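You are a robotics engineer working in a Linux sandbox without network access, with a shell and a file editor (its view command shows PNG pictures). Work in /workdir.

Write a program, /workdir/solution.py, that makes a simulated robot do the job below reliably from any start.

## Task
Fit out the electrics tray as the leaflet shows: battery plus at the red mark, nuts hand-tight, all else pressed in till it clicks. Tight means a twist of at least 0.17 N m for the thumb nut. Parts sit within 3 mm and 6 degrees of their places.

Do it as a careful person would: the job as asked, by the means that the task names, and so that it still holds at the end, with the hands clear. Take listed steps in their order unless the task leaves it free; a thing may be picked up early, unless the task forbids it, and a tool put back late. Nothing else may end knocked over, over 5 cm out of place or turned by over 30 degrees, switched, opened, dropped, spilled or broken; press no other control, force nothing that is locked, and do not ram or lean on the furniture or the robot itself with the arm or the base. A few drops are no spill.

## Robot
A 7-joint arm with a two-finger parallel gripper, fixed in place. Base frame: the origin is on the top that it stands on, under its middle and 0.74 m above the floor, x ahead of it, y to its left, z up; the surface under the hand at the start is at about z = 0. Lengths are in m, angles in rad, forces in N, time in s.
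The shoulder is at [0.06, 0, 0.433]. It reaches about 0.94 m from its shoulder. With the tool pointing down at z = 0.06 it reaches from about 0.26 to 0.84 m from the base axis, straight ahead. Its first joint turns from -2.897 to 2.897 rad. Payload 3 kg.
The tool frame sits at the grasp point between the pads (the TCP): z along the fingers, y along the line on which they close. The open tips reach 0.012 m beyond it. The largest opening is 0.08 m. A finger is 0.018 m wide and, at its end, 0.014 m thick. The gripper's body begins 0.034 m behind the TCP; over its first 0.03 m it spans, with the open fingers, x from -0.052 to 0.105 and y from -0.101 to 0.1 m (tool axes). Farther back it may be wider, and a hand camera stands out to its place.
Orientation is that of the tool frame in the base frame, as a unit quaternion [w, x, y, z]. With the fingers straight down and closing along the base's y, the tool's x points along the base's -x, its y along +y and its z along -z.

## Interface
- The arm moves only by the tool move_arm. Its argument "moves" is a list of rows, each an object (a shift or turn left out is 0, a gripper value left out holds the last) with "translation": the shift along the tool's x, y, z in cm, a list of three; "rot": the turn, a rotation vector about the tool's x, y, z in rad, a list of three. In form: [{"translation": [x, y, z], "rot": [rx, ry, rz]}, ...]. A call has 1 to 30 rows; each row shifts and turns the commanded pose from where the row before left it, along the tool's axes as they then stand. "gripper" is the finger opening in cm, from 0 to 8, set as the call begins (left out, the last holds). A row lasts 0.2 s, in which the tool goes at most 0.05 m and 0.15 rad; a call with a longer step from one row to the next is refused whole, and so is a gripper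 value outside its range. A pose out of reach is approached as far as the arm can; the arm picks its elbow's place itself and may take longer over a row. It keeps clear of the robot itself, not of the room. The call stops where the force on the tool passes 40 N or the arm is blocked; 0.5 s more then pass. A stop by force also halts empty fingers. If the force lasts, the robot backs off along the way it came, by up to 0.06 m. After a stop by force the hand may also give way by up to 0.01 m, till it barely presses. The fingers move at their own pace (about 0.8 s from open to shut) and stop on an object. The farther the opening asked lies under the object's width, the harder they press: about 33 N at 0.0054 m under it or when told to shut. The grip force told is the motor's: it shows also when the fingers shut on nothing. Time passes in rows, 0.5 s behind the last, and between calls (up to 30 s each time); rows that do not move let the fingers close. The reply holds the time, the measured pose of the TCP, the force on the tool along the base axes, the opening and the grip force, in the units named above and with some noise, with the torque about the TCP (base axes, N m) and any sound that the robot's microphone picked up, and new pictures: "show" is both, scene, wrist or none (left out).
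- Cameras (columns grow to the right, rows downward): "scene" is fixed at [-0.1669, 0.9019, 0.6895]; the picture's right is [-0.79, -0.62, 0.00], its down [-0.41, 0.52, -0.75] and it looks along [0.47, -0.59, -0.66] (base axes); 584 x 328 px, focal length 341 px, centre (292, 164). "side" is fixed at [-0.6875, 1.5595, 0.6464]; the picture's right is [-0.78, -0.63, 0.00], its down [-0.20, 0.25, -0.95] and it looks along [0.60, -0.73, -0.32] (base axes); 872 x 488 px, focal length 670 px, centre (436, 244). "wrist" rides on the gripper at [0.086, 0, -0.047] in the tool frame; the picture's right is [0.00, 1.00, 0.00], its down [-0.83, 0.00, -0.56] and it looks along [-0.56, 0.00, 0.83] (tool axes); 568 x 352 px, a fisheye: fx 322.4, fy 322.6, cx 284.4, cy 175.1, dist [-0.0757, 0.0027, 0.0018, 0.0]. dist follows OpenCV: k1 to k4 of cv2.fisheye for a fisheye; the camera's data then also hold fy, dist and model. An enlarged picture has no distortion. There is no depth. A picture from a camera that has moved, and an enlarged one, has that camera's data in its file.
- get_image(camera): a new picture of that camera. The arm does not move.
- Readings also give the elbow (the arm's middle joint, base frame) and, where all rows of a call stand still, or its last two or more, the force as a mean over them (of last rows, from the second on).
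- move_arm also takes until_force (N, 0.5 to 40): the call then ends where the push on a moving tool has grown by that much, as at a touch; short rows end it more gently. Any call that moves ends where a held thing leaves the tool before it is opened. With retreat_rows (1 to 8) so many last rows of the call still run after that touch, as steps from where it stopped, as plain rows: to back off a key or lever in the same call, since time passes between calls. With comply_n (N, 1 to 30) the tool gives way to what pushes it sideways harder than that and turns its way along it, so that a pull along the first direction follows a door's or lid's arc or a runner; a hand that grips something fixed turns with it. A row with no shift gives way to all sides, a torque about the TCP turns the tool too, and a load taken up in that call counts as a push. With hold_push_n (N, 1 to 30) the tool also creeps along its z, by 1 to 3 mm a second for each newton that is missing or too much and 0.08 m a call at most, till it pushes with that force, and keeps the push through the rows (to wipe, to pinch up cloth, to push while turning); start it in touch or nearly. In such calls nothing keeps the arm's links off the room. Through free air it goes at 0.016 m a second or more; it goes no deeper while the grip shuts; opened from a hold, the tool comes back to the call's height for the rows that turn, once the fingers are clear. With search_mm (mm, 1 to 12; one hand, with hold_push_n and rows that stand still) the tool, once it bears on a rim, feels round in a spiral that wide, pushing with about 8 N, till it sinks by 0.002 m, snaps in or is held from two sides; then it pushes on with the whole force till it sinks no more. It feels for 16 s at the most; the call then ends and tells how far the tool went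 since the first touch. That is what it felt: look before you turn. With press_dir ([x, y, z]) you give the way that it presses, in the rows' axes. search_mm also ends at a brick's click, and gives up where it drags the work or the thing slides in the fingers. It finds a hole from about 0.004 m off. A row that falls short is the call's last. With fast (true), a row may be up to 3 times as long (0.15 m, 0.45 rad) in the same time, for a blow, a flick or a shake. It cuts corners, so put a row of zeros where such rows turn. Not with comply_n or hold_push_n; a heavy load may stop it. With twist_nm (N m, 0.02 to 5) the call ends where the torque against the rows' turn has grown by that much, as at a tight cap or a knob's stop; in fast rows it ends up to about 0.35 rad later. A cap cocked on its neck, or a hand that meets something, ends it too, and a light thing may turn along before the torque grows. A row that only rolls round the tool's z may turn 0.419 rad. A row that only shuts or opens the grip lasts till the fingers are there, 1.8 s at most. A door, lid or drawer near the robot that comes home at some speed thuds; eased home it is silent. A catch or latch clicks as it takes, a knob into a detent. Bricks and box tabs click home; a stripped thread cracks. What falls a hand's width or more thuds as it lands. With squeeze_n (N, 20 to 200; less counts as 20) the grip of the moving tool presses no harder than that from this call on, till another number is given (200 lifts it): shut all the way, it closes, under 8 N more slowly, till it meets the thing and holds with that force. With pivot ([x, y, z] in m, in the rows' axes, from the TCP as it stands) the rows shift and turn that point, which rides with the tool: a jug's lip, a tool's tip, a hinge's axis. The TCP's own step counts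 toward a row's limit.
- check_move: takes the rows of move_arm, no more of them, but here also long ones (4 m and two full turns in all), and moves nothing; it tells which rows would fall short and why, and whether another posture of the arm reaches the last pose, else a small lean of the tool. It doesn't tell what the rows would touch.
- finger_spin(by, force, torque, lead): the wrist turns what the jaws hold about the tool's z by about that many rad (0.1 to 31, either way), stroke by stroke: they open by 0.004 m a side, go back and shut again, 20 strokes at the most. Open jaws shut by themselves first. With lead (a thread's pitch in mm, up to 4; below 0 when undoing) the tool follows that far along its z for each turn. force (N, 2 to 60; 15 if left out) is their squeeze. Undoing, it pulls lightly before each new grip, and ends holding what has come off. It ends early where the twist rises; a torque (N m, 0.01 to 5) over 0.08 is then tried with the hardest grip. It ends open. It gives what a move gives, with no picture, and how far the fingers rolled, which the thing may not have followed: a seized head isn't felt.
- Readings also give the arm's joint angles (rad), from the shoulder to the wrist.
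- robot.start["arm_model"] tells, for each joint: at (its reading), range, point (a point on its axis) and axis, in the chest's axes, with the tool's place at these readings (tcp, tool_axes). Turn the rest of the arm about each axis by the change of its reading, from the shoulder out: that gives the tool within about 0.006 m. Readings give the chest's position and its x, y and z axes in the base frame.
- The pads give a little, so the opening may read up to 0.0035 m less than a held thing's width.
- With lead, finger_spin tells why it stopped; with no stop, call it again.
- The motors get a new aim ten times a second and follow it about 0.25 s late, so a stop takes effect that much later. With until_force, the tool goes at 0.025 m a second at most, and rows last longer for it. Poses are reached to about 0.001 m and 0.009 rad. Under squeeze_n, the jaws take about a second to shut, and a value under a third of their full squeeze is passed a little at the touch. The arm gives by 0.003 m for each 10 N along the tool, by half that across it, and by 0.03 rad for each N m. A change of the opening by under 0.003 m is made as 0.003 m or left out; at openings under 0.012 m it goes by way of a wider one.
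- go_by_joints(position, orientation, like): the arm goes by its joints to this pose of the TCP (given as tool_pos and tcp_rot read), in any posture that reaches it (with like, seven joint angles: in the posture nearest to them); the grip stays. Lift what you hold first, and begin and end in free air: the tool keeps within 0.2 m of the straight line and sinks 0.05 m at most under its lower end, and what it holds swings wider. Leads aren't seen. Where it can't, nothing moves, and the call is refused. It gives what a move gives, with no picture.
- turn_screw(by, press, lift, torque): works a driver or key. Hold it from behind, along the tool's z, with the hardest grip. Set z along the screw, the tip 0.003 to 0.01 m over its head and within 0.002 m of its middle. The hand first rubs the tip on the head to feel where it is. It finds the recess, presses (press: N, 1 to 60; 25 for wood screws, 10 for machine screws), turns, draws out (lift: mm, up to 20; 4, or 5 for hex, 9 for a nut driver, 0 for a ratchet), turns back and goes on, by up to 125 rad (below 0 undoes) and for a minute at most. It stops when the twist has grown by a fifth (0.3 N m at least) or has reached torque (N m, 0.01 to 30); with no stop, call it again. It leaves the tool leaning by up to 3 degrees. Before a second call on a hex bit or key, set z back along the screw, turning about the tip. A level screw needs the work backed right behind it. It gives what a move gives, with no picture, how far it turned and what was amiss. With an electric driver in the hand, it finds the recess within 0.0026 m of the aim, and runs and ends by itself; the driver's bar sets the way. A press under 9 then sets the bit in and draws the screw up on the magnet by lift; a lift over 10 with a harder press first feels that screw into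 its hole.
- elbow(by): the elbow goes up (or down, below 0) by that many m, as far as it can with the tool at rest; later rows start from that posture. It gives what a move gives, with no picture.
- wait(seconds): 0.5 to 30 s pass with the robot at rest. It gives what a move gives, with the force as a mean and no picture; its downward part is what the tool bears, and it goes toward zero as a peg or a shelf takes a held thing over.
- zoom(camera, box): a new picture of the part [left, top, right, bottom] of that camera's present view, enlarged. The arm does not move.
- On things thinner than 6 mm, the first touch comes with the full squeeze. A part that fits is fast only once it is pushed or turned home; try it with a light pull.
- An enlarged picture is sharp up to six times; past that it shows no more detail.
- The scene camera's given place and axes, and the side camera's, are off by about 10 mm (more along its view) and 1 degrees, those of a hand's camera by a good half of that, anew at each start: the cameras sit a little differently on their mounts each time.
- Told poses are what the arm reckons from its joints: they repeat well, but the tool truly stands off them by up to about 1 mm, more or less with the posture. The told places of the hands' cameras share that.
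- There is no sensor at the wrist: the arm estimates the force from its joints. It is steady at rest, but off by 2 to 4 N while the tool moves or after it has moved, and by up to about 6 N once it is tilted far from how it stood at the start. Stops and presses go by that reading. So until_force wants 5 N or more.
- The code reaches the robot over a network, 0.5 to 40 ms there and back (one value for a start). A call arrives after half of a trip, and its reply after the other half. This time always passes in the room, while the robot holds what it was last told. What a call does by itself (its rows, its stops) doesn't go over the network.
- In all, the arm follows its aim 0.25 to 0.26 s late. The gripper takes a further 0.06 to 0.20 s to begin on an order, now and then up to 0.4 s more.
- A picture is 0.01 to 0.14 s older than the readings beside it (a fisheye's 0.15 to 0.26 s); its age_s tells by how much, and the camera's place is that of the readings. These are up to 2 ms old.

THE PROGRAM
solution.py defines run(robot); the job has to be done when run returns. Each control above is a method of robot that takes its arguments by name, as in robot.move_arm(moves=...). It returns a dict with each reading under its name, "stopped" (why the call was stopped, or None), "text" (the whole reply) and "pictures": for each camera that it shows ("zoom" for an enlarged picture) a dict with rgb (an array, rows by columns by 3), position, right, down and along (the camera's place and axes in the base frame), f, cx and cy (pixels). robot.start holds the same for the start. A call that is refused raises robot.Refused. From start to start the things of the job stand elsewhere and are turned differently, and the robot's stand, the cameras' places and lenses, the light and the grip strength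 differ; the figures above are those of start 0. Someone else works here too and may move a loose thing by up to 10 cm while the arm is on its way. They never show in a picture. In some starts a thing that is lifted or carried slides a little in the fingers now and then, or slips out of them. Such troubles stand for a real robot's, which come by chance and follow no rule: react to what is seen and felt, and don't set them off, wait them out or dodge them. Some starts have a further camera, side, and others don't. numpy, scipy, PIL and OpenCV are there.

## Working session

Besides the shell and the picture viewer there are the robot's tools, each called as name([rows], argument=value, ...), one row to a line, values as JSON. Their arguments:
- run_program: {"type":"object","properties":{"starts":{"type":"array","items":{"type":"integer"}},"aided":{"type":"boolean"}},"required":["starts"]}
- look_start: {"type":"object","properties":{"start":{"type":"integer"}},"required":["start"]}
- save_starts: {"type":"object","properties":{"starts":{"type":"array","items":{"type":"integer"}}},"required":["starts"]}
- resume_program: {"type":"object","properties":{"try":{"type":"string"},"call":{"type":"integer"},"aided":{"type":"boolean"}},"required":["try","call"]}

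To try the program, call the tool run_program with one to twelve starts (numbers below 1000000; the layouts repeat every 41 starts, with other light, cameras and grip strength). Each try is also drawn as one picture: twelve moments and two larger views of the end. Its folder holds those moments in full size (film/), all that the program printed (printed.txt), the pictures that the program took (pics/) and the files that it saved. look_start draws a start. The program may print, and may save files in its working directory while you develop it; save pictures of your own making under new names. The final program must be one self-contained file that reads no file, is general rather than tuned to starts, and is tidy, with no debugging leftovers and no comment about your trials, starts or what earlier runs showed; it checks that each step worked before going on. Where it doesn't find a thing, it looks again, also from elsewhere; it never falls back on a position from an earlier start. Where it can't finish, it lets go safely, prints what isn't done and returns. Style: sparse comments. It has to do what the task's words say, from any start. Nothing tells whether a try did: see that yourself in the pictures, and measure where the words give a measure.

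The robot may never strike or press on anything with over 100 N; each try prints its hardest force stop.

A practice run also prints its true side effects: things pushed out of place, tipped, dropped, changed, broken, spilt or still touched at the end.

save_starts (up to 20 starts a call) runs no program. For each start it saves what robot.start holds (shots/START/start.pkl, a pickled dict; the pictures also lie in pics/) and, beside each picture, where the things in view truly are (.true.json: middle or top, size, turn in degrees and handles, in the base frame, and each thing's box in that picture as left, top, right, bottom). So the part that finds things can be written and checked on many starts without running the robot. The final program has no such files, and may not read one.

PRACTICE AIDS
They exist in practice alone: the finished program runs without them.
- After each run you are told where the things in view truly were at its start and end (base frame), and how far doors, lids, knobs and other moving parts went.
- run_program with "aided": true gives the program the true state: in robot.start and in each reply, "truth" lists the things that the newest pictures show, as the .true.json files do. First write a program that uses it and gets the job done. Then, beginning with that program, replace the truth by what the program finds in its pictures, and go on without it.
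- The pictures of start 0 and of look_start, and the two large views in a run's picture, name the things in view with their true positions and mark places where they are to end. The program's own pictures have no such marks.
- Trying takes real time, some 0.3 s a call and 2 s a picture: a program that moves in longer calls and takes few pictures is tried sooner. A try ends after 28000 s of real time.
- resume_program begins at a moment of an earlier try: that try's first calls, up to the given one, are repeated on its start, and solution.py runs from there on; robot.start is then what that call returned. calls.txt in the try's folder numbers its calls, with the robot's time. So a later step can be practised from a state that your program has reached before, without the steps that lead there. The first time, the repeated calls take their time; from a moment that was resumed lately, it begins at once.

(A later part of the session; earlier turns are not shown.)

```bash
cd /workdir; cat src/62_planner.py; cat dev/sim.py dev/mock.py dev/build.sh dev/det.py dev/dims.py dev/collect.py
```

```text
class Seat:
    """A place on the tray. The part is clear of it with its foot above entry, and may be let go up to lift early."""

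    def __init__(self, kind, x, y, foot, entry, lift=0.0):
        self.kind, self.T, self.entry, self.lift = kind, pose((x, y, foot)), entry, lift
        self.plug = lift > 0
        self.part = None

    def poses(self):
        """Poses in which to let go of the part, and their costs."""
        kind = self.kind
        leans = (0, 0.1, -0.1, 0.2, -0.2) if kind in FUSES.values() else [0]
        yaw, lift, lean = grid(around(24 if kind.round else kind.fold), np.unique(np.linspace(0, self.lift, 4)), leans).T
        T = pose(self.T[:3, 3] + np.outer(lift, UP), rot(2, yaw) @ rot(1, lean))
        cost = 0.4 * (lift > 0) + 0.15 * lift + 30 * lean ** 2 + 3 * abs(lean)
        keep = (lean == 0) | (lift > 3.5)
        return T[keep], cost[keep]

    def miss(self, T):
        """How far a part at T is from sitting here: sideways, upwards and by turn."""
        d = T[:3, 3] - self.T[:3, 3]
        turns = [angle_between(T[:3, 2], UP)]
        if not self.kind.round:
            turns = [norm(spin_of(rot(2, yaw) @ T[:3, :3])) for yaw in around(self.kind.fold)]
        return norm(d[:2]), d[2], min(turns)


class Part:
    def __init__(self, kind):
        self.kind, self.T, self.resting, self.seat = kind, None, True, None
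        self.moves = 0
        self.failed = []


class Plan:
    """A pinch (the tool at P, coming from the direction way) and where it takes the part; or a shove."""

    def __init__(self, cost=np.inf, **details):
        self.cost = cost
        self.__dict__.update(details)


def rest_poses(kind, G, upright):
    """For each grip, the ways to set the part on a floor, and how far each is from ready to be fitted."""
    ups = np.r_[EYE, -EYE[:2]] * np.ones((len(G), 1, 1))
    if kind.round:
        across = unit(np.cross(G[:, :3, 1], UP) + 1e-6 * G[:, :3, 0] * (1, 1, 0))
        ups = np.stack([across, -across, ups[:, 2]], 1)
    left = np.where(ups[..., 2] > 0.5, 0.0, STEP + 1)
    if kind in FUSES.values():
        left = np.where(abs(ups[..., 0]) > 0.5, 2.0, np.where(ups[..., 2] > 0.5, 6.0, np.inf))
    elif kind is NUT:
        ups, left = np.c_[ups.transpose(0, 2, 1), -ups[:, 2, :, None]].transpose(0, 2, 1), np.c_[left, 0 * left[:, 0]]
    axis = np.cross(ups, UP) + 1e-9 * EYE[0]
    R = spin((unit(axis) * angle_between(ups, UP)[..., None]).reshape(-1, 3))
    T = pose(R=R)
    T = shifted(T, -kind.middle(T) * (1, 1, 0) - np.outer(kind.lowest(T), UP))
    left = np.where(upright & (left > left.min(1, keepdims=True)), np.inf, left)
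    return T.reshape(len(G), -1, 4, 4), left


class Planner(Station):
    def __init__(self, robot):
        super().__init__(robot)
        self.parts = []
        self.strains = {}

    def boxes(self, *without):
        return sum([p.kind.boxes.at(p.T) for p in self.parts if p.T is not None and p not in without], Boxes())

    def around(self, *without):
        return FITTINGS + ROOM + self.stand + self.boxes(*without)

    def strain(self, P, way=UP):
        key = (*np.round(P[:3, 3] / 20), *np.round(P[:3, 1:3].ravel() * 14), *np.round(way * 3))
        if key not in self.strains:
            self.strains[key] = self.posture(P, [shifted(P, way * HOVER)], self.fixed)[1]
        return self.strains[key]

    def choose(self, part, T, grips, ends, prior, end_cost, end_strain, limit, without):
        """The best pairing of a grip with one of the part's poses at the end; prior has a cost for each pairing."""
        kind, P, obstacles = part.kind, T @ grips.G, self.around(part, *without)
        costs, ways = np.full(len(P), np.nan), np.tile(UP, (len(P), 1))
        pinned = clearance(kind.boxes, shifted(T, np.outer((0, 6, 14, 24), UP)), obstacles).min(1)
        doubt = 3.0 * (pinned[1:].min() < min(pinned[0], 0) - 1.5) + np.zeros(len(P))
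        for failed in part.failed:
            doubt += 2.5 * (abs(P - failed)[:, :3, 1:3].max((1, 2)) < 0.2) * (norm(P[:, :3, 3] - failed[:3, 3]) < 6)

        def pick_cost(index):
            index = index // prior.shape[1]
            new = np.unique(index[np.isnan(costs[index])])
            costs[new] = passage(P[new], grips.width[new], UP, obstacles)
            new = new[(costs[new] > 1.5) & (P[new, 2, 2] > -0.95)]
            along = passage(P[new], grips.width[new], -P[new, :3, 2], obstacles) + 0.7
            new, along = new[along < costs[new]], along[along < costs[new]]
            costs[new], ways[new] = along, -P[new, :3, 2]
            return costs[index]

        def tools(index):
            i, j = np.divmod(index, prior.shape[1])
            return ends[i, j] @ grips.G[i], grips.width[i]

        def strain(index):
            i = index // prior.shape[1]
            return self.strain(P[i], ways[i]) + end_strain(tools(index)[0])

        best, cost = cheapest((prior + (grips.cost + doubt)[:, None]).ravel(),
                              [pick_cost, lambda index: end_cost(*tools(index)), strain], limit)
        if best is None:
            return Plan()
        i, j = divmod(best, prior.shape[1])
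        return Plan(cost, part=part, P=P[i], G=grips.G[i], width=grips.width[i], way=ways[i], flush=grips.flush[i],
                    end=ends[i, j], seat=None, push=None)

    def seat_costs(self, part, seat, G, without=()):
        """The poses to let go in at the seat; their first cost with each grip; and the slower cost of the room there."""
        ends, cost = seat.poses()
        tilt = np.arccos(np.clip(-ends[:, 2, :3] @ G[:, :3, 2].T, -1, 1)).T
        off = norm(G[:, :2, 3])[:, None]
        prior = cost + np.where(tilt < (1.1 if seat.plug else 0.8), tilt * (1.5 if seat.lift > 5 else 4.5), np.inf)
        if seat.kind is NUT:
            prior = np.where(tilt < 0.1, prior + off, np.inf)
        obstacles = self.around(part, *without)

        def room(P, width):
            return passage(P, np.maximum(width, 11), UP, obstacles, length=seat.entry + 12 - seat.T[2, 3])

        return np.broadcast_to(ends, (len(G),) + ends.shape), prior, room

    def floor_costs(self, part, G, upright=False):
        ends, left = rest_poses(part.kind, G, upright)
        tilt = np.arccos(np.clip(-(ends[..., 2, :3] * G[:, None, :3, 2]).sum(-1), -1, 1))
        prior = np.where(tilt < 1.06, STEP + left * (1 + 0.5 * part.moves) + 0.4 * tilt ** 2, np.inf)
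        return ends, prior, lambda P, width: passage(shifted(P, UP * 0.4), width, UP, Boxes(), FLOOR, 0)

    def pinch(self, part, T, seat, without=(), limit=25.0, skew=True):
        """The best way to take the part from T to the seat, or to a free spot where that is easier."""
        best = Plan(limit)
        for skewed in (False, True)[:1 + skew]:
            if skewed and best.cost < STEP + 5:
                break
            grips = Grips(part.kind, T, skewed)
            if not len(grips.G):
                continue
            direct = seat and (not skewed or seat.kind is COVER)
            for to_seat in (True, False)[not direct:]:
                costs = self.seat_costs(part, seat, grips.G, without) if to_seat else self.floor_costs(part, grips.G)
                plan = self.choose(part, T, grips, *costs, self.strain if to_seat else lambda P: 0.3,
                                   min(best.cost, 12) if to_seat else best.cost, without)
                if plan.cost < best.cost:
                    best, plan.seat = plan, seat if to_seat else None
        return best if best.cost < limit else Plan()

    def free_spot(self, part, end, G, width, start, seat):
        """Where to set down the part, which end gives on a floor, so that the next step is easy."""
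        kind = part.kind
        spots = floor_of((-440, 460, -260, 200), 20).reshape(-1, 3)
        size = norm(carry(end, kind.corners)[:, :2]).max()
        edge = rot(2, around(8))[:, :, 0] * (size + 10)
        flat = (ground_level(spots[:, None] + edge) == spots[:, 2:]).all(1)
        obstacles = self.around(part)
        room = obstacles.distance(spots + UP * 8).min(1) - size
        reach = norm(spots[:, :2] - self.arm.base[:2, 3])
        way = norm(spots - start) + (norm(spots - seat.T[:3, 3]) if seat else 0)
        cost = 20 / np.clip(room, 1, 70) + ((reach - 510) / 150) ** 2 + way / 500 + 0.5 * (spots[:, 2] == PLATE_TOP)
        cost[~flat | (room < 18)] = np.inf
        if not seat:
            cost += 3 * (spots[:, 2] == PLATE_TOP) + 3 * (norm(spots - start) < 110)
        tried = []
        while len(tried) < 14 and cost.min() < np.inf:
            tried.append((spots[cost.argmin()], cost.min()))
            cost[norm(spots - tried[-1][0]) < 55] = np.inf
        T = np.concatenate([pose(spot, rot(2, around(16))) @ end for spot, _ in tried])
        cost = np.repeat([c for _, c in tried], 16) + passage(shifted(T @ G, UP * 0.4), width, UP, obstacles, spare=3)
        best, least, looked = None, np.inf, 0
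        cost += [self.strain(P) if c < np.inf else 0 for P, c in zip(T @ G, cost)]
        while looked < 10 and cost.min() + 2 < least and not (looked > 2 and best is not None):
            i = cost.argmin()
            total = cost[i] + (self.pinch(part, T[i], seat, skew=False).cost if seat else 0)
            best, least = (T[i], total) if total < least else (best, least)
            cost[i] = np.inf
            cost += 0.5 * (abs(T[:, :3, :3] - T[i, :3, :3]).max((1, 2)) < 0.5) + 0.2 * (norm(T[:, :3, 3] - T[i, :3, 3]) < 40)
            looked += 1
        if best is None:
            raise Trouble('there is no free spot for the ' + kind.name)
        return best

    def shove(self, part, seat, without=(), limit=25.0):
        """The best push with shut fingers that brings the part to where it can be pinched."""
        kind, T = part.kind, part.T
        obstacles, corners = self.around(part, *without), carry(T, kind.corners)
        low, middle = corners[:, 2].min(), kind.middle(T)
        level = T[:3, abs(T[2, :3]).argmin()]
        best = Plan(limit)
        for heading in np.arctan2(level[1], level[0]) + around(4 if kind.radius > 40 else 8):
            d = rot(2, heading)[:, 0]
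            far = np.arange(0, 100, 2.0)
            gaps = clearance(kind.boxes, shifted(T, np.outer(far, d) + UP), obstacles + GROUND).min(1)
            free = (gaps > min(gaps[0], 0.9) - 0.5) & (ground_level(middle + np.outer(far + 12, d)) >= low - 2)
            longest = far[np.cumprod(free).sum() - 1]
            yaw, tilt, height = grid(around(4), steps(0.7, 0.175), np.unique(np.minimum((1, 6, 11), np.ptp(corners[:, 2]) - 3.5))).T
            R = tool(heading + yaw, tilt)
            P = pose(middle * (1, 1, 0) + np.outer(low + height + abs(R[:, 2]) @ (9, 14, TIP), UP), R)
            P = shifted(P, -R[:, :, 2] * (1, 1, 0) * TIP - d * (middle @ d - (corners @ d).min() + 40))
            for _ in range(5):
                P = shifted(P, np.outer(clearance(fingers(0, 0), P, kind.boxes.at(T), 40).min(1) - 2.5, d))
            ways = np.where(tilt[:, None], -R[:, :, 2], UP)
            cost = STEP + 2 + 2 * abs(tilt) + 0.05 * height + passage(P, 0, ways, obstacles, spare=0)
            done = 0
            for length in sorted({min(v, longest) for v in (12, 22, 34, 48, 66, 90)} - {0, 2, 4}):
                for part_way in np.arange(length + 2.5, done, -8):
                    cost = np.maximum(cost, STEP + 2 + passage(shifted(P, d * part_way), 0, UP, obstacles, length=0, spare=0))
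                done = length
                i, total = cheapest(cost, [lambda i: self.strain(P[i], ways[i])], best.cost - 1)
                if i is None:
                    break
                total += length / 40
                total += self.pinch(part, shifted(T, d * length), seat, without, best.cost - total).cost
                if total < best.cost:
                    best = Plan(total, part=part, P=P[i], way=ways[i], push=d * (length + 2.5))
        return best if best.cost < limit else Plan()

    def next_step(self, part, seat, depth=0):
        """What to do next to get the part to the seat or out of the way: this may be to move another part."""
        best = self.pinch(part, part.T, seat)
        if best.cost < 10 + 2 * part.moves:
            return best
        if depth == 0:
            best = min(best, self.shove(part, seat, limit=min(best.cost, 25)), key=lambda plan: plan.cost)
        sites = [part.kind.middle(part.T)] + ([seat.T[:3, 3]] if seat else [])
        near = [(p.kind.boxes.at(p.T).distance(np.array(sites)).min(), p) for p in self.parts
                if p is not part and p.T is not None and not p.seat]
        near = [p for gap, p in sorted(near, key=lambda item: item[0]) if gap < 130][:5]
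        for without in [[p] for p in near] + [near[:n] for n in range(2, len(near) + 1)]:
            limit = min(best.cost, 40) - (STEP + 2) * len(without)
            if depth > 1 or limit < 2 or (len(without) > 1 and best.cost < 20):
                break
            freed = self.pinch(part, part.T, seat, without, limit)
            if depth == 0 and min(best.cost, freed.cost) > 20 and (len(without) == len(near) or without[0] in near[:2]):
                freed = self.shove(part, seat, without, limit)
            if freed.cost < np.inf:
                plan = self.next_step(without[0], None, depth + 1)
                plan.cost = freed.cost + min(plan.cost, plan.cost - 4) + (STEP + 2) * (len(without) - 1) + 2
                best = min(best, plan, key=lambda plan: plan.cost)
        return best


def seats():
    """The leaflet's places in its order."""
    fuses = [Seat(FUSES[amps], x, y, PLATE_TOP, top, 6) for amps, (x, y, _, _, top) in zip((5, 10, 15, 10, 20, 30), FUSE_SOCKETS)]
    plugs = [Seat(kind, x, y, PLATE_TOP, top, 4.5) for kind, (x, y, *_, top) in
             zip((RELAY, RELAY, FLASHER, REGULATOR, IGNITION), SOCKETS[6:8] + [ROUND_SOCKET] + SOCKETS[8:])]
    return (fuses[::-1] + [Seat(COVER, -58, -48, PLATE_TOP, 44)] + plugs
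            + [Seat(BATTERY, -45, 58, PLATE_TOP, 49), Seat(BAR, -45, 67, 110, STUD_TOP)]
            + [Seat(NUT, x, y, 120, STUD_TOP) for x, y in STUDS]
            + [Seat(RED_CAP, -85, 49, 111, 119), Seat(BLACK_CAP, -5, 49, 111, 119)])
# planner-only simulation on detected poses
from det import *
def deg(P): return '%+d'%round(np.degrees(np.arccos(np.clip(-P[2,2],-1,1)))*np.sign(P[2,0]+1e-9))
def setup(st):
    S=Planner(Mock(st if os.path.exists('/workdir/shots/%d'%st) else 0)); S.set_board(board_of(st))
    for i,d in enumerate(pickle.load(open('det_%d.pkl'%st,'rb'))):
        p=Part(ORDER[i][1]); p.T=d[1]; S.parts.append(p)
    return S
def simulate(st,only=None):
    S=setup(st); out=[]; t00=time.time(); n=0
    for k,seat in enumerate(seats()):
        cands=[p for p in S.parts if p.kind is seat.kind and not p.seat and p.T is not None]
        if not cands: continue
        part=cands[0]; log=[]; t0=time.time()
        for step in range(7 if only is None or k in only else 0):
            plan=S.next_step(part,seat)
            if plan.cost==np.inf: log.append('STUCK'); break
            p=plan.part; nm='' if p is part else '[%s]'%p.kind.name[:7]; n+=1
            if plan.push is not None: p.T=shifted(p.T,plan.push-unit(plan.push)*2.5); log.append('%spush%s:%.1f'%(nm,plan.push[:2].round(),plan.cost)); continue
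            if plan.seat: log.append('%s>%s%s:%.1f'%(deg(plan.P),deg(plan.end@plan.G),'^%.0f'%(plan.end[2,3]-seat.T[2,3]) if plan.end[2,3]>seat.T[2,3]+.1 else '',plan.cost)); break
            p.moves+=1
            try: T=S.free_spot(p,plan.end,plan.G,plan.width,p.kind.middle(p.T),seat if p is part else None)
            except Trouble: log.append('NOSPOT'); break
            p.T=T; log.append('%s%s%s>%s@%d,%d%s:%.1f'%(nm,'' if plan.flush else '~',deg(plan.P),deg(T@plan.G),*p.kind.middle(T)[:2],'U' if T[2,2]>.9 else 'L',plan.cost))
        part.T=seat.T; part.seat=seat
        if log: out.append('%s %s%s'%(seat.kind.name[:6].strip(),' '.join(log),' (%.0fs)'%(time.time()-t0) if time.time()-t0>8 else ''))
    print(st,'%.0fs'%(time.time()-t00),n,' | '.join(out),flush=True)
if __name__=='__main__':
    only=None if sys.argv[1]=='all' else list(map(int,sys.argv[1].split(',')))
    for st in sys.argv[2:]: simulate(int(st),only)
# kinematic mock of the robot for planner tests
from off import *
POSES=dict(A=(285,280,-90),B=(235,380,-90),C=(470,68,-135),D=(285,380,-90),E=(285,180,-90),F=(400,-4,-135),G=(380,-235,180),H=(380,-285,180),I=(435,103,-135))
LAY=dict(A=[0,8,11,14,18,28,39,20],B=[1,4,9,34],C=[2,7,10,13,15,22],I=[26],D=[3,5,23,24,31,33,37],E=[6,16,21,25,29,38,40],F=[12,19,30],G=[17,32],H=[36,27,35])
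def board_of(s):
    k=[k for k in LAY if s%41 in LAY[k]][0]; x,y,a=POSES[k]; return pose((x,y,0),rot(2,np.radians(a)))
class Mock:
    class Refused(Exception): pass
    def __init__(s,start=0):
        s.start=pickle.load(open('/workdir/shots/%d/start.pkl'%start,'rb'))
        s.J=Joints(s.start); s.q=np.array(s.start['joint angles']); s.w=0.08; s.log=[]
    def reply(s):
        T=s.J.forward(s.q); x,y,z,w=Rotation.from_matrix(T[:3,:3]).as_quat()
        return {'tcp_rot':[w,x,y,z],'tool_pos':T[:3,3]/1000,'joint angles':s.q,'grip_width':s.w,'ft_force':[0,0,0],'text':'','stopped':None}
    def go_by_joints(s,position,orientation,like):
        s.log.append(('j',round(float(abs(s.q-like).max()),1))); s.q=np.array(like); return s.reply()
    def wait(s,seconds): return s.reply()
    def move_arm(s,moves,gripper=None,**k):
        if gripper is not None: s.w=gripper/100
        T=s.J.forward(s.q)
        for m in moves:
            T=T@pose(np.array(m.get('translation',[0,0,0]))*10,spin(m.get('rot',[0,0,0])))
            q=s.J.follow(s.q,T)
            if q is None or s.J.slack(q)<0: s.log.append(('short',)); r=s.reply(); r['text']='fell short'; return r
            s.q=q
        s.log.append(('l',)); return s.reply()
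def station(start):
    S=Station(Mock(start)); S.set_board(board_of(start)); return S
#!/bin/bash
# build.sh [extra files]: src/*.py + extras -> solution.py
cd /workdir; cat src/[0-9]*.py "$@" > solution.py; python3 -c "import ast;ast.parse(open('solution.py').read())"
from dims import *
ORDER=[('battery',BATTERY),('cover',COVER),('ignition',IGNITION),('flasher',FLASHER),('regulator',REGULATOR),('relay',RELAY),('relay',RELAY),('bar',BAR),('nut',NUT),('nut',NUT),('cap',RED_CAP),('cap',BLACK_CAP)]+[('fuse%d'%a,FUSES[a]) for a in (30,15,10,10,20,5)]
def detect(st,verbose=True):
    views,tr=data(st); known=Boxes(); out=[]; msg=[]; t00=time.time()
    ign=Boxes(ROOM.T[0],ROOM.h[0]+(0,-22,0))+STAND.at(inv(board_of(st)))
    for name,kind in ORDER:
        t0=time.time(); f=search(kind,views[4:],TABLE,known,ign); dt=time.time()-t0
        if f is None: msg.append('%s NONE'%name); out.append((name,None,0,0)); continue
        known+=kind.boxes.at(f.T); out.append((name,f.T,f.share,f.resting))
        c=carry(f.T,[(kind.corners.min(0)+kind.corners.max(0))/2])[0]; tilt=np.degrees(angle_between(f.T[:3,2],UP))
        ts=[t for t in tr if t['name']==name]; m='%s %.2f %.1fs'%(name,f.share,dt); bad=f.share<0.6
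        if ts:
            t=min(ts,key=lambda t:norm(t['c']-c)); e=c-t['c']; et=tilt-t['tilt']
            if norm(e)>2.2 or abs(et)>7: bad=True
            m+=' e%s tilt %d/%d'%(e.round(1),tilt,t['tilt'])
        if bad or verbose: msg.append(m)
    print(st,'%.0fs'%(time.time()-t00),*msg,sep='\n   ' if verbose else ' | ',flush=True)
    pickle.dump(out,open('det_%d.pkl'%st,'wb'))
def kind_of(i): return ORDER[i][1]
if __name__=='__main__':
    for st in sys.argv[2:]: detect(int(st),sys.argv[1]=='v')
from mock import *
np.set_printoptions(precision=2,suppress=True,linewidth=170)
def draw(img,view,shape,T,colour=(0,255,0),off=(0,0),k=1):
    M=inv(view.T)@T; shown,rim=shape.seen_from(inv(M)[:3,3]); idx=np.nonzero(shown)[0]
    idx=idx[shape.kind[idx]!=4]; pa=Patch.__new__(Patch); pa.view=view; p,n,_=pa.outline(shape,M,idx,rim[idx])
    for u in (view.pixel(p)-off+0.5)*k-0.5:
        if abs(u).max()<1e4: cv2.circle(img,(int(round(u[0]*16)),int(round(u[1]*16))),12,colour,-1,cv2.LINE_AA,4)
def crop(view,centre,radius,size,shapes=()):
    m=carry(inv(view.T),[centre])[0]; h=radius*view.f/m[2]; lo=view.pixel(m)-h; k=size/2/h
    img=cv2.warpAffine(view.rgb,np.c_[np.eye(2)*k,(0.5-lo)*k-0.5],(size,size),flags=cv2.INTER_CUBIC)
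    for shape,T in shapes: draw(img,view,shape,T,off=lo,k=k)
    return img
def fit_dims(build,x,items,spread=1.5,reaches=(2,1.5,1,0.7),refit=None):
    """items: list of [patches,T]"""
    x=np.array(x,float); n=len(x)
    for reach in reaches:
        shape=build(x); D=[]
        for j in range(n):
            y=x.copy(); y[j]+=1e-4; s2=build(y)
            if len(s2.p)!=len(shape.p): y[j]-=2e-4; s2=build(y); D.append((s2.p-shape.p)/-1e-4)
            else: D.append((s2.p-shape.p)/1e-4)
        D=np.array(D); A=np.eye(n)/spread**2; b=np.zeros(n)
        for it in items:
            if refit is not None: it[1]=refit(shape,it[0],it[1],reach)
            patches,T=it[:2]; Js=[];rs=[];ws=[]
            for pa in patches:
                M=inv(pa.view.T)@T; m=pa.marks(shape,M,reach)
                if not m: continue
                f=lambda p,M=M:((pa.pixel(carry(M,p))*m['n']).sum(1)-m['at'])*m['mm']
                r=f(m['p']); J=[(f(m['p']+D[j][m['index']]*1e-3)-r)*1e3 for j in range(n)]
                if refit is not None: J+=[(f(m['p'],inv(pa.view.T)@moved(T,np.r_[d,0,0,0,0][:6]*1e-3 if k<2 else np.r_[0,0,0,0,0,1e-4],np.zeros(3)))-r)*1e3 for k,d in enumerate(np.eye(3)[:,:2])]
                Js.append(np.transpose(J)); rs.append(r); ws.append(m['quality']*m['weight']/(1+(r/(0.35*reach))**2)**1.5)
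            if not Js: continue
            J,r,w=np.vstack(Js),np.concatenate(rs),np.concatenate(ws); H=J.T*w@J; g=J.T*w@r
            if refit is not None:
                K=H[:n,n:]@np.linalg.inv(H[n:,n:]+1e-3*np.eye(3)); g=g[:n]-K@g[n:]; H=H[:n,:n]-K@H[n:,:n]
            A+=H; b+=g
        x-=np.linalg.solve(A,b)*1.3
    return x
def runs():
    R={}
    for p in sorted(glob.glob('/workdir/runs/*/data.pkl')):
        if int(p.split('/')[-2][:3])>=28: R[int(p.split('start')[1].split('/')[0])]=p[:-9]
    return R
def recal(D,start,shape,true_yaw=True):
    views=[v for v,t in zip(D['views'],D['tags']) if t!='find']
    base=D['base']; corr=D['corr']; zero=np.zeros(3)
    mounts=base@np.array([v.mount for v in views])
    for v in views: v.T=base@v.mount@corr; v.blockers=fingers(v.opening,v.opening).at(base@v.told)
    board=lambda x:pose((x[6],x[7],0),rot(2,x[8]))
    place=lambda x:inv(mounts@moved(np.eye(4),x,zero))@board(x)
    x=np.r_[corr[:3,3],spin_of(corr[:3,:3]),0,0,0]
    patches=[Patch(v,v.on_level(np.array(v.rgb.shape[1::-1])/2,20)[0],600,'bright',0.3) for v in views]
    x=align(shape,patches,place,[6,6,12,.015,.015,.015,30,30,.1],(9,9,7,7,5,4,3,2,1.5,1,0.7),x)
    D['corr']=moved(np.eye(4),x,zero); D['base']=inv(board(x))@base
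    for v in views: v.T=D['base']@v.mount@D['corr']; v.blockers=fingers(v.opening,v.opening).at(D['base']@v.told)
    B=inv(D['base']); Bt=board_of(start)
    print(start,(B-Bt)[:2,3],np.degrees(spin_of(B[:3,:3]@Bt[:3,:3].T)[2]).round(2),x[:3],x[3:6]*1000)
    return views,patches
import os
SHORT={'scooter battery':'battery','hold-down bar':'bar','five amp fuse':'fuse5','ten amp fuse':'fuse10','fifteen amp fuse':'fuse15','twenty amp fuse':'fuse20','thirty amp fuse':'fuse30','thumb nut':'nut','terminal cap':'cap','square relay':'relay','ignition unit':'ignition','finned regulator':'regulator','round flasher':'flasher','fuse cover':'cover'}
def truth_of(D,start):
    out={}; B=inv(board_of(start))
    for L in D['truth']:
        for l in L:
            for t in l:
                if t['name'] not in SHORT: continue
                c=carry(B,[np.array(t['centre'])*1000])[0]
                if not any(k[0]==t['name'] and norm(c-o['c'])<4 for k,o in out.items()):
                    out[t['name'],tuple(t['centre'])]=dict(name=SHORT[t['name']],c=c,yaw=np.radians(t['yaw'])+np.arctan2(B[1,0],B[0,0]),tilt=t['tilt'],ft=np.array(t['foot_top_z'])*1000)
    return list(out.values())
def data(start):
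    D=load(runs()[start]); f='/workdir/dev/cal_%d.pkl'%start
    if not os.path.exists(f):
        recal(D,start,BENCH); pickle.dump((D['base'],D['corr']),open(f,'wb'))
    D['base'],D['corr']=pickle.load(open(f,'rb'))
    views=[v for v,t in zip(D['views'],D['tags']) if t!='find']
    for v in views: v.T=D['base']@v.mount@D['corr']; v.blockers=fingers(v.opening,v.opening).at(D['base']@v.told)
    g=white_balance(views[:4])
    for v in views:
        v.gains=g
        pa=Patch(v,v.middle(),600,'bright'); v.T=inv(fit(BENCH,[pa],np.eye(4),[.7,.7,.7,.002,.002,.002],(1.5,1,.7),v.middle()))@v.T
    return views,truth_of(D,start)
def seen(views,c):
    return [v for v in views if v.holds(v.project(c+grid((-15,15),(-15,15),[0]))).all() and not v.blockers.hide(c[None],v.eye)[0]]
import pickle,time
def keep(name,obj): pickle.dump(obj,open(name+'.pkl','wb'))
def pack(v):
    d=dict(v.__dict__); d['rgb']=cv2.imencode('.png',v.rgb)[1]; d['valid']=cv2.imencode('.png',v.valid)[1]; d.pop('blockers'); return d
def run(robot):
    t0=time.time(); TR={}
    zoom=robot.zoom
    class R:
        def __getattr__(s,k): return getattr(robot,k)
        def zoom(s,**k):
            r=zoom(**k); TR['last']=r.get('truth',[]); TR.setdefault('all',[]).append(TR['last']); return r
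    S=Station(R()); out=dict(views=[],tags=[],truth=[])
    shoot=S.zoom; tag=['find']
    def rec(b):
        TR['all']=[]; v=shoot(b); out['views'].append(v); out['tags'].append(tag[0]); out['truth'].append(TR['all']); return v
    S.zoom=rec
    try:
        S.find_tray()
        S.loose=Boxes.span((-500,500),(-200,230),(0,110))
        tag[0]='cal'; S.calibrate(); B=inv(S.arm.base)
        print('cal',B[:3,3].round(1),np.degrees(np.arctan2(B[1,0],B[0,0])).round(2),S.correction[:3,3].round(1),spin_of(S.correction[:3,:3]).round(4),round(time.time()-t0))
    finally:
        out['views']=[pack(v) for v in out['views']]; out['base']=S.arm.base; out['corr']=S.correction; out['start']={k:v for k,v in robot.start.items() if k!='pictures'}
        keep('data',out)
```

```bash
cd /workdir/dev; export OMP_NUM_THREADS=1 OPENBLAS_NUM_THREADS=1; cat off.py; (timeout 3000 python3 sim.py all $(seq 1 2 39) > s1.txt 2>&1 &) ; (timeout 3000 python3 sim.py all $(seq 2 2 40) > s2.txt 2>&1 &) ; sleep 5; cat exp_jobs.py | head -150
```

```text
# offline helpers: exec the src, unpack views
import pickle, glob, time, sys
import numpy as np, cv2
def load_src():
    code=''.join(open(f).read() for f in sorted(glob.glob('/workdir/src/[0-9]*.py')))
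    open('/workdir/dev/_all.py','w').write(code)
load_src()
sys.path.insert(0,'/workdir/dev')
from _all import *
import _all
def unpack(d):
    v=View.__new__(View); v.__dict__.update(d)
    v.rgb=cv2.imdecode(d['rgb'],1); v.valid=cv2.imdecode(d['valid'],0); v.blockers=Boxes(); v.gains=d.get('gains',np.ones(3,np.float32)); return v
def load(path):
    D=pickle.load(open(path+'/data.pkl','rb')); D['views']=[unpack(v) for v in D['views']]; return D
def save(name,rgb): cv2.imwrite('/workdir/viz/'+name+'.png',np.ascontiguousarray(np.clip(rgb,0,255).astype(np.uint8)[...,::-1]))
import numpy as np, cv2, pickle
from scipy.spatial.transform import Rotation as Rot
def quat_R(q): return Rot.from_quat([q[1],q[2],q[3],q[0]]).as_matrix()
def R_quat(R):
    q=Rot.from_matrix(R).as_quat(); return [float(q[3]),float(q[0]),float(q[1]),float(q[2])]
def Rz(a): return Rot.from_rotvec([0,0,a]).as_matrix()
def Ry(a): return Rot.from_rotvec([0,a,0]).as_matrix()
def Rx(a): return Rot.from_rotvec([a,0,0]).as_matrix()
DOWN=np.diag([-1.,1,-1])
class Arm:
    def __init__(s,robot):
        s.r=robot; s.last=robot.start
        s.p=np.array(robot.start['tool_pos']); s.R=quat_R(robot.start['tcp_rot'])
    def rows(s,p,R,step=0.045,turn=0.14):
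        p=np.array(p,float)
        rv=Rot.from_matrix(s.R.T@R).as_rotvec()
        n=int(max(1,np.ceil(np.linalg.norm(p-s.p)/step),np.ceil(np.linalg.norm(rv)/turn)))
        out=[];Rc=s.R
        for i in range(n):
            out.append({'translation':(Rc.T@(p-s.p)/n*100).tolist(),'rot':(rv/n).tolist()})
            Rc=Rc@Rot.from_rotvec(rv/n).as_matrix()
        return out
    def go(s,p,R=None,**k):
        R=s.R if R is None else R
        rows=s.rows(p,R,**{a:k.pop(a) for a in('step','turn') if a in k})
        while rows:
            r=s.r.move_arm(moves=rows[:30],**k); rows=rows[30:]
        s.p=np.array(p,float); s.R=R; s.last=r
        print('go',np.round(p,4),r['tool_pos'],r['stopped'],r['joint angles'])
        return r
def save(name,pic):
    pickle.dump(pic,open(name+'.pkl','wb'))
def project(pic,P):
    P=np.atleast_2d(P)-pic['position']
    x,y,z=P@pic['right'],P@pic['down'],P@pic['along']
    if pic.get('model')=='fisheye':
        r=np.hypot(x,y); th=np.arctan2(r,z); k=pic['dist']
        d=th*(1+k[0]*th**2+k[1]*th**4+k[2]*th**6+k[3]*th**8)/np.maximum(r,1e-9)
        return np.c_[pic['f']*x*d+pic['cx'],pic['fy']*y*d+pic['cy']]
    return np.c_[pic['f']*x/z+pic['cx'],pic['f']*y/z+pic['cy']]
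CAMP=np.array([0.086,0,-0.047]); CAMA=np.array([-0.5627,0,0.8266])
def zoom_at(robot,pic,P,half):
    u,v=project(pic,P)[0]
    u=np.clip(u,half,568-half); v=np.clip(v,half,352-half)
    return robot.zoom(camera='wrist',box=[int(u-half),int(v-half),int(u+half),int(v+half)])
def rot(axis, a):
    a = np.asarray(a, float); R = np.zeros(a.shape + (3, 3))
    i, j = (axis + 1) % 3, (axis + 2) % 3
    R[..., axis, axis] = 1; R[..., i, i] = R[..., j, j] = np.cos(a)
    R[..., j, i] = np.sin(a); R[..., i, j] = -np.sin(a)
    return R
class Kin:
    S = np.array([0.06, 0, 0.433]); UP = np.array([0.0825, 0, 0.316]); FORE = np.array([-0.0825, 0, 0.384]); HAND = np.array([-0.088, 0, 0.207])
    def __init__(s, start):
        s.lo, s.hi = np.array(start['arm_model']['range']).T if 'arm_model' in start else np.array([[-2.86234, 2.86234], [-1.72788, 1.72788], [-2.86234, 2.86234], [0.10472, 3.03687], [-2.86234, 2.86234], [-0.57596, 3.12414], [-3.64774, 2.07694]]).T
    def fk(s, q):
        q = np.moveaxis(np.asarray(q), -1, 0)
        R3 = rot(2, q[0]) @ rot(1, q[1]) @ rot(2, q[2]); R4 = R3 @ rot(1, q[3]); R5 = R4 @ rot(2, q[4]); R6 = R5 @ rot(1, q[5])
        E = s.S + R3 @ s.UP; W = E + R4 @ s.FORE
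        return W + R6 @ s.HAND, R6 @ rot(2, q[6])
    def all(s, p, R):
        q7 = np.linspace(s.lo[6], s.hi[6], 240)
        R6 = R @ rot(2, -q7); v = p - R6 @ s.HAND - s.S
        a, b = np.linalg.norm(s.UP), np.linalg.norm(s.FORE)
        with np.errstate(invalid='ignore'):
            q4 = np.arccos(((v * v).sum(1) - a * a - b * b) / (2 * a * b)) + np.arccos(s.UP @ s.FORE / a / b)
            w = rot(1, -q4) @ s.UP + s.FORE; v6 = np.einsum('nji,nj->ni', R6, v)
            q5 = np.arcsin(-v6[:, 1] / w[:, 0])
        q5 = np.stack([q5, np.sign(q5) * np.pi - q5])
        q6 = (np.arctan2(w[:, 0] * np.cos(q5), w[:, 2]) - np.arctan2(v6[:, 0], v6[:, 2]) + 2) % (2 * np.pi) - 2
        R3 = R6 @ rot(1, -q6) @ rot(2, -q5) @ rot(1, -q4)
        k = np.array([1, -1])[:, None, None]
        q = np.stack(np.broadcast_arrays(np.arctan2(k * R3[..., 1, 2], k * R3[..., 0, 2]), k * np.arccos(np.clip(R3[..., 2, 2], -1, 1)), np.arctan2(k * R3[..., 2, 1], -k * R3[..., 2, 0]), q4, q5, q6, q7), -1).reshape(-1, 7)
        return q[((q > s.lo) & (q < s.hi)).all(1)]
    def ik(s, p, R):
        q = s.all(p, R)
        if not len(q): return np.zeros((1,7)), 99
        m = np.minimum(q - s.lo, s.hi - q)
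        c = 0.3*q[:, 2] ** 2 + (np.sin(q[:,1])*np.sin(q[:,2]))**2 + 0.05 * q[:, 4] ** 2 + 20 * (np.maximum(0.25 - m, 0) ** 2).sum(1)
        return q[[c.argmin()]], c.min()
class Arm:
    def __init__(s,robot):
        s.r=robot; s.k=Kin(robot.start); s.take(robot.start); s.p,s.R=s.mp,s.mR; s.v=True
    def take(s,r):
        s.last=r; s.mp=np.array(r['tool_pos']); s.mR=quat_R(r['tcp_rot']); s.q=np.array(r['joint angles'])
    def say(s,tag,r):
        known=('t','tool_pos','tcp_rot','ft_force','wrist_torque','grip_width','finger_force','joint angles','elbow','chest position','chest axes','joints allow','mean force','stops so far')
        ex=[l for l in r['text'].split('\n') if not l.startswith(known)]
        s.v and print(tag,'t',r['t'],np.round(s.mp*1000,1).tolist(),'err',np.round((s.mp-s.p)*1000,1).tolist(),round(float(np.linalg.norm(Rot.from_matrix(s.R.T@s.mR).as_rotvec())),3),'F',r['ft_force'],'g',r['grip_width'],r['finger_force'],[e[:110] for e in ex] or '')
    def rows(s,p,R,step=0.045,turn=0.14):
        p=np.array(p,float)
        rv=Rot.from_matrix(s.R.T@R).as_rotvec()
        n=int(max(1,np.ceil(np.linalg.norm(p-s.p)/step),np.ceil(np.linalg.norm(rv)/turn)))
        out=[];Rc=s.R
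        for i in range(n):
            out.append({'translation':(Rc.T@(p-s.p)/n*100).tolist(),'rot':(rv/n).tolist()})
            Rc=Rc@Rot.from_rotvec(rv/n).as_matrix()
        return out
    def go(s,p,R=None,**k):
        R=s.R if R is None else R
        rows=s.rows(p,R,**{a:k.pop(a) for a in('step','turn') if a in k})
        r=s.r.move_arm(moves=rows,**k)
        s.p=np.array(p,float); s.R=R; s.take(r); s.say('go',r)
        if r['stopped'] or 'commanded pose' in r['text']: s.p,s.R=s.mp,s.mR
        return r
    def grip(s,g,**k):
        r=s.r.move_arm(moves=[{}],gripper=g,**k); s.take(r); s.say('grip',r); return r
    def jump(s,p,R):
        q,e=s.k.ik(np.array(p,float),R)
        try: r=s.r.go_by_joints(position=[float(x) for x in p],orientation=R_quat(R),like=q[0].tolist())
        except s.r.Refused as x: print('refused',x,q,e); return
        s.p=np.array(p,float); s.R=R; s.take(r); s.say('jump',r)
        return r
    def snap(s,P=None,half=60):
        pic=getattr(s,'pic',None)
        if P is None: P=s.mp
        c=s.mR.T@(np.array(P)-s.mp)
        u,v=project(dict(position=CAMP,right=np.array([0,1,0.]),down=np.array([-0.8266,0,-0.5627]),along=CAMA,f=322.4,fy=322.4,cx=284,cy=175,dist=[-0.0757,0.0027,0.0018,0],model='fisheye'),c)[0]
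        u=np.clip(u,half,568-half); v=np.clip(v,half,352-half)
        return s.r.zoom(camera='wrist',box=[int(u-half),int(v-half),int(u+half),int(v+half)])
    def far(s,P,half=40,cam='side'):
        pic=s.r.start['pictures'][cam];u,v=project(pic,P)[0];H,W=pic['rgb'].shape[:2]
        u=np.clip(u,half*1.8,W-half*1.8); v=np.clip(v,half,H-half)
        return s.r.zoom(camera=cam,box=[int(u-half*1.8),int(v-half),int(u+half*1.8),int(v+half)])
def truth(r,name): return [(t['centre'],t['yaw'],t['tilt'],t['foot_top_z']) for t in r['truth'] if name in t['name']]
O=np.array([0.2839,0.3787,0]);RB=Rz(-np.pi/2)
def B(*p): return O+RB@np.array(p)/1000
def mk(run): pass
import time
def run(robot):
    A=Arm(robot); A.v=False
    def tr(P,name,half=70):
        z=A.snap(P,half=half); t=[t for t in z['truth'] if name in t['name']]
        t=min(t,key=lambda t:np.linalg.norm(np.array(t['centre'])-P)) if t else None
        print('  ',name,t and (t['centre'],t['yaw'],t['tilt'],t['foot_top_z']),np.round(P,4))
    def up(z=0.15): A.go([*A.p[:2],z])
    def to(P,yaw):
        up(); R=RB@Rz(yaw)@DOWN
        if not A.jump([P[0],P[1],0.15],R): A.go([P[0],P[1],0.15],R)
    def press(X,Y,top,name,n=9):
        A.go(B(X,Y,top+35)); tr(B(X,Y,top-5),name); A.grip(0); A.go(B(X,Y,top+12+6),step=0.01); out=[]
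        for h in range(n+5):
            r=A.go(B(X,Y,top+12+4-h*1.2)); out.append('%.1f:%.0f%s'%(A.mp[2]*1000-12-top,r['ft_force'][2],'*'+r['text'].split('heard:')[1].split('\n')[0] if 'heard' in r['text'] else ''))
            if r['ft_force'][2]>25: break
        print('  ',*out); A.go(B(X,Y,top+35)); tr(B(X,Y,top-5),name)
    def job(name,H,w,hh,g,S,y0,y1,stand=None):
        print(name)
        to(B(*H,0),y0); A.grip(w+1.2); z=9+hh+12-g; A.go(B(*H,z+25)); A.go(B(*H,z),step=0.01); A.grip(0)
        if stand:
            to(B(*stand,0),y0); A.go(B(*stand,z+10)); A.go(B(*stand,z+0.3),step=0.003); A.grip(w+1.2); A.go(B(*stand,z+30)); robot.wait(seconds=3); tr(B(*stand,15),name)
```

View /workdir/start0/pics/000_scene.png

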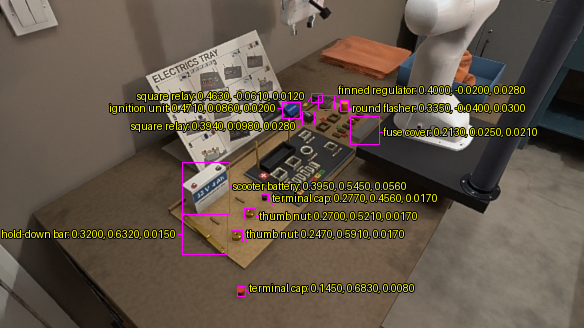

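```bash
cd /workdir; df -h . | tail -1; du -sh runs; ls runs | head -50 | tr '\n' ' '; grep -h "^go t" runs/01[0-5]*/printed.txt | cut -c1-210 | sed -n 1,70p
```

```text
/dev/vda        252G  2.9G   79G   4% /
1.4G	runs
002_start1 005_start3 006_start3 007_start3 008_start3 009_start3 010_start3 011_start3 012_start3 013_start3 014_start3 015_start3 016_start3 017_start3 018_start3 019_start3 020_start4 020_start5 020_start6 021_start5 022_start5 023_start5 024_start5 025_start3 026_start3 027_start3 028_start17 028_start3 029_start0 029_start1 029_start10 029_start11 029_start12 029_start2 029_start4 029_start5 029_start6 029_start7 029_start8 029_start9 030_start13 030_start14 030_start15 030_start16 030_start18 030_start19 030_start20 030_start21 030_start22 030_start23 go t 4.5 [79.9, 500.1, 30.8] err [-0.1, 0.1, 0.8] 0.004 F [0.4, 1.4, 1.6] g 0.0 24.8 q [1.51, 0.76, 0.01, 2.24, -0.05, 0.14, 0.17] 
go t 7.2 [80.3, 500.1, 12.1] err [0.3, 0.1, 12.1] 0.002 F [-0.4, 0.9, -0.1] g 0.0 24.7 q [1.51, 0.81, 0.01, 2.22, -0.05, 0.12, 0.17] ["stopped in row 11: the force on the tool changed by as much as was asked; t
go t 8.0 [80.2, 499.0, 31.8] err [-0.1, -1.1, -0.3] 0.002 F [0.4, 0.8, 0.0] g 0.0 25.1 q [1.51, 0.75, 0.01, 2.25, -0.06, 0.14, 0.17] 
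go t 9.7 [80.2, 500.3, 35.7] err [0.2, 0.3, 0.7] 0.005 F [0.4, 0.2, 0.8] g 0.0 25.3 q [1.42, 1.02, 0.09, 1.57, -0.0, 1.33, 0.11] 
go t 12.7 [80.1, 499.6, 15.1] err [0.1, -0.4, 15.1] 0.005 F [-1.2, 0.3, 1.7] g 0.0 25.3 q [1.42, 1.08, 0.09, 1.54, -0.01, 1.32, 0.11] ["stopped in row 12: the force on the tool changed by as much as was asked; 
go t 13.4 [79.9, 499.4, 34.6] err [-0.2, -0.2, -0.5] 0.003 F [-0.1, -0.8, 0.8] g 0.0 25.0 q [1.42, 1.02, 0.1, 1.57, -0.01, 1.33, 0.11] 
go t 14.1 [79.5, 499.8, 34.9] err [-0.5, -0.2, -0.1] 0.007 F [1.4, 0.0, 0.2] g 0.0 24.9 q [1.42, 1.09, 0.1, 1.47, -0.01, 1.46, 0.1] 
go t 17.1 [79.7, 500.4, 14.7] err [-0.3, 0.4, 14.7] 0.007 F [1.4, 0.5, 2.5] g 0.0 24.8 q [1.42, 1.14, 0.1, 1.43, -0.01, 1.44, 0.1] ["stopped in row 12: the force on the tool changed by as much as was asked; the
go t 17.8 [79.5, 499.0, 34.7] err [-0.2, -1.4, 0.0] 0.0 F [0.6, -0.5, 1.0] g 0.0 25.2 q [1.41, 1.09, 0.1, 1.47, -0.01, 1.45, 0.11] 
go t 18.6 [80.2, 499.5, 35.2] err [0.2, -0.5, 0.2] 0.007 F [0.8, 0.7, 0.7] g 0.0 25.6 q [1.42, 1.16, 0.1, 1.35, -0.01, 1.59, 0.12] 
go t 21.4 [80.2, 499.7, 16.5] err [0.2, -0.3, 16.5] 0.007 F [1.1, 0.7, 2.3] g 0.0 24.3 q [1.42, 1.21, 0.1, 1.31, -0.01, 1.58, 0.12] ["stopped in row 12: the force on the tool changed by as much as was asked; th
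go t 22.1 [80.3, 499.6, 36.7] err [0.1, -0.1, 0.2] 0.0 F [1.1, 0.6, 0.3] g 0.0 24.4 q [1.41, 1.15, 0.11, 1.36, -0.01, 1.59, 0.12] 
go t 24.0 [80.0, 499.7, 60.7] err [0.0, -0.3, 0.7] 0.006 F [0.7, 1.8, 2.3] g 0.0 24.9 q [1.46, 0.67, 0.04, 2.28, -0.13, 0.2, 0.23] 
go t 27.8 [80.0, 500.1, 60.5] err [0.0, 0.1, 0.5] 0.008 F [0.6, 0.5, -0.1] g 0.0 24.5 q [0.19, 1.35, 0.97, 2.35, -2.72, 0.88, 1.69] 
go t 32.4 [79.9, 499.4, 23.1] err [-0.1, -0.6, 13.1] 0.01 F [0.0, 1.8, 2.3] g 0.0 24.9 q [0.23, 1.42, 0.9, 2.28, -2.79, 0.88, 1.71] ["stopped in row 21: the force on the tool changed by as much as was asked; th
go t 33.5 [80.0, 499.1, 123.4] err [0.1, -0.3, 0.3] 0.003 F [-0.4, 2.2, 0.8] g 0.0 25.3 q [0.12, 1.24, 1.09, 2.45, -2.57, 0.88, 1.65] 
go t 5.7 [388.0, 24.9, 39.8] err [-0.0, 0.0, -0.2] 0.005 F [-0.5, 2.4, 1.0] g 0.0298 0.2 q [0.09, 0.63, -0.02, 2.75, -0.03, -0.24, -0.86] 
go t 7.1 [388.5, 24.9, 22.4] err [0.5, 0.0, 0.6] 0.004 F [-2.0, 1.5, 0.6] g 0.0298 0.1 q [0.09, 0.7, -0.02, 2.72, -0.03, -0.28, -0.86] 
go t 9.6 [387.6, 25.0, 200.8] err [-0.4, 0.1, 0.8] 0.004 F [-0.3, 0.2, 1.1] g 0.0178 33.5 q [0.03, -0.08, 0.05, 2.95, 0.01, 0.28, -0.89] 
go t 14.2 [80.0, 499.4, 30.3] err [0.0, -0.6, 0.3] 0.003 F [-0.1, 1.0, -0.8] g 0.0178 32.7 q [1.54, 0.76, -0.0, 2.25, 0.03, 0.14, -1.64] 
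go t 15.6 [79.8, 500.4, 13.2] err [-0.2, 0.4, 0.4] 0.002 F [-0.5, 0.7, 3.0] g 0.0178 33.2 q [1.54, 0.81, -0.0, 2.22, 0.03, 0.12, -1.63] 
go t 17.2 [80.1, 499.6, 50.0] err [0.1, -0.4, 0.0] 0.002 F [-0.2, 0.1, 1.1] g 0.0349 0.0 q [1.54, 0.7, -0.0, 2.28, 0.01, 0.16, -1.62] 
go t 20.8 [75.6, 500.0, 35.2] err [-0.5, 0.0, -0.0] 0.004 F [-1.0, 1.5, -1.0] g 0.0349 0.1 q [1.75, 0.84, 0.0, 2.01, -1.16, 0.92, -0.36] 
go t 22.1 [75.7, 500.2, 15.3] err [-0.4, 0.2, 0.1] 0.004 F [-1.7, 1.8, -1.0] g 0.0349 0.1 q [1.75, 0.9, -0.0, 1.98, -1.18, 0.91, -0.34] 
go t 24.2 [75.8, 499.3, 135.8] err [-0.3, -0.7, 0.6] 0.004 F [-0.4, 1.3, 0.9] g 0.0178 33.4 q [1.74, 0.57, 0.02, 2.16, -1.09, 0.98, -0.48] 
go t 29.7 [79.8, 499.8, 49.5] err [-0.2, -0.2, -0.5] 0.01 F [-5.7, 1.1, 8.3] g 0.0178 32.9 q [1.29, 0.78, 0.08, 2.06, 1.01, 0.79, -2.7] 
go t 30.6 [79.8, 499.8, 49.6] err [-0.2, -0.2, 34.6] 0.012 F [-0.6, 2.0, 4.5] g 0.0178 32.8 q [1.29, 0.78, 0.08, 2.06, 1.01, 0.79, -2.7] ["stopped in row 2: the force on the tool changed by as much as was asked
go t 32.6 [80.7, 499.5, 100.0] err [0.9, -0.3, 0.4] 0.011 F [-0.4, 2.4, 1.7] g 0.0298 0.2 q [1.27, 0.65, 0.09, 2.14, 0.97, 0.83, -2.64] ['heard: thud, thud, thud, thud']
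go t 12.8 [236.7, 406.4, 58.4] err [0.8, -0.3, 0.4] 0.002 F [-3.0, 1.7, 1.7] g 0.018 33.3 
go t 13.6 [236.9, 406.3, 57.8] err [1.0, -0.4, 1.8] 0.002 F [-4.0, 2.1, 4.7] g 0.018 32.9 
go t 14.3 [237.0, 406.4, 55.2] err [1.1, -0.3, 1.2] 0.002 F [-1.7, 2.4, 4.5] g 0.018 33.0 
go t 15.0 [237.0, 406.4, 55.0] err [1.1, -0.3, 2.0] 0.002 F [-1.7, 2.2, 5.7] g 0.018 33.1 
go t 15.7 [237.1, 406.5, 54.5] err [1.2, -0.2, 2.5] 0.002 F [-1.7, 1.6, 7.7] g 0.018 33.0 
go t 16.4 [237.1, 406.5, 54.3] err [1.2, -0.2, 3.3] 0.002 F [-1.8, 1.4, 8.6] g 0.018 33.1 
go t 17.1 [237.1, 406.6, 53.8] err [1.2, -0.1, 3.8] 0.002 F [-1.7, 1.5, 9.8] g 0.018 32.8 
go t 17.9 [237.1, 406.6, 53.6] err [1.2, -0.1, 4.6] 0.002 F [-1.8, 1.3, 10.6] g 0.018 33.4 
go t 18.6 [237.0, 406.4, 50.9] err [1.1, -0.3, 2.9] 0.002 F [-1.3, 1.5, 5.9] g 0.018 33.3 
go t 19.3 [237.0, 406.7, 49.5] err [1.1, 0.0, 2.5] 0.002 F [-1.7, 1.7, 7.0] g 0.018 33.3 ['heard: snap']
go t 20.0 [237.0, 406.7, 49.1] err [1.1, 0.0, 3.1] 0.002 F [-1.4, 1.7, 8.2] g 0.018 32.9 
go t 20.7 [236.9, 406.5, 49.1] err [1.0, -0.2, 4.1] 0.004 F [-1.6, 1.0, 11.2] g 0.018 32.7 
go t 21.4 [237.0, 406.5, 49.0] err [1.1, -0.2, 5.0] 0.004 F [-1.8, 0.4, 14.0] g 0.018 33.0 
go t 38.7 [244.8, 283.3, 71.7] err [0.9, -0.4, -0.3] 0.002 F [-0.8, 1.3, 2.4] g 0.0415 32.9 
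go t 39.4 [244.3, 284.1, 67.8] err [0.4, 0.4, -0.2] 0.003 F [0.1, 4.0, -0.1] g 0.0415 33.3 
go t 40.1 [244.1, 284.4, 65.3] err [0.2, 0.7, 0.3] 0.002 F [-0.6, 2.5, 0.5] g 0.0415 33.3 
go t 40.8 [244.2, 284.5, 62.7] err [0.3, 0.8, -0.3] 0.002 F [-1.4, 3.0, 0.3] g 0.0415 33.3 
go t 41.5 [244.1, 284.3, 61.2] err [0.2, 0.6, -0.8] 0.002 F [-1.0, 2.1, -0.1] g 0.0415 32.8 
go t 42.2 [244.0, 284.2, 61.0] err [0.1, 0.5, 0.0] 0.002 F [0.6, 2.7, 0.6] g 0.0415 32.8 
go t 43.0 [244.2, 284.3, 60.4] err [0.3, 0.6, 0.4] 0.002 F [0.2, 0.4, 7.8] g 0.0415 32.9 
go t 44.4 [244.2, 284.5, 59.3] err [0.3, 0.8, 0.3] 0.002 F [-0.1, 1.7, 4.5] g 0.0415 32.8 ['heard: snap']
go t 45.1 [244.2, 284.4, 59.3] err [0.3, 0.7, 1.3] 0.002 F [-1.9, 2.8, 6.8] g 0.0415 32.7 
go t 45.9 [244.2, 284.4, 59.3] err [0.3, 0.7, 2.3] 0.002 F [-2.4, 2.4, 9.9] g 0.0415 33.0 
go t 46.6 [244.2, 284.4, 59.3] err [0.3, 0.7, 3.3] 0.002 F [-2.6, 1.7, 13.0] g 0.0415 33.2 
go t 47.3 [244.2, 284.4, 59.3] err [0.3, 0.7, 4.3] 0.002 F [-2.9, 1.2, 15.9] g 0.0415 32.9 
go t 48.0 [244.2, 284.4, 59.3] err [0.3, 0.7, 5.3] 0.002 F [-3.1, 0.7, 18.6] g 0.0415 32.7 
go t 48.7 [244.2, 284.4, 59.3] err [0.3, 0.7, 6.3] 0.002 F [-3.4, 0.0, 21.5] g 0.0415 33.5 
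go t 49.5 [244.3, 284.5, 59.3] err [0.4, 0.8, 7.3] 0.002 F [-4.0, -0.7, 24.6] g 0.0415 32.9 
go t 50.2 [244.3, 284.5, 59.3] err [0.4, 0.8, 8.3] 0.003 F [-4.2, -1.2, 27.6] g 0.0415 32.9 
go t 50.9 [244.3, 284.5, 59.2] err [0.4, 0.8, 9.2] 0.003 F [-2.4, -0.8, 30.2] g 0.0415 33.1 
go t 22.1 [72.2, 500.1, 14.8] err [0.1, 0.1, -0.1] 0.002 F [-1.3, 2.1, -1.3] g 0.0349 0.1 
go t 31.4 [235.9, 498.9, 54.8] err [0.1, -0.1, 0.5] 0.004 F [1.0, 0.2, -0.3] g 0.0178 33.1 
go t 32.2 [235.8, 499.1, 51.6] err [0.0, 0.1, 0.3] 0.004 F [0.9, 0.1, 0.7] g 0.0178 32.9 
go t 32.9 [235.7, 499.3, 49.7] err [-0.1, 0.3, 0.4] 0.004 F [0.2, 0.9, 1.2] g 0.0178 33.1 
go t 33.6 [235.7, 499.1, 48.8] err [-0.1, 0.1, 0.5] 0.004 F [0.8, 0.6, 1.9] g 0.0178 33.6 
go t 34.3 [235.7, 499.1, 48.8] err [-0.1, 0.1, 1.5] 0.005 F [0.1, -1.8, 7.1] g 0.0178 32.5 
```

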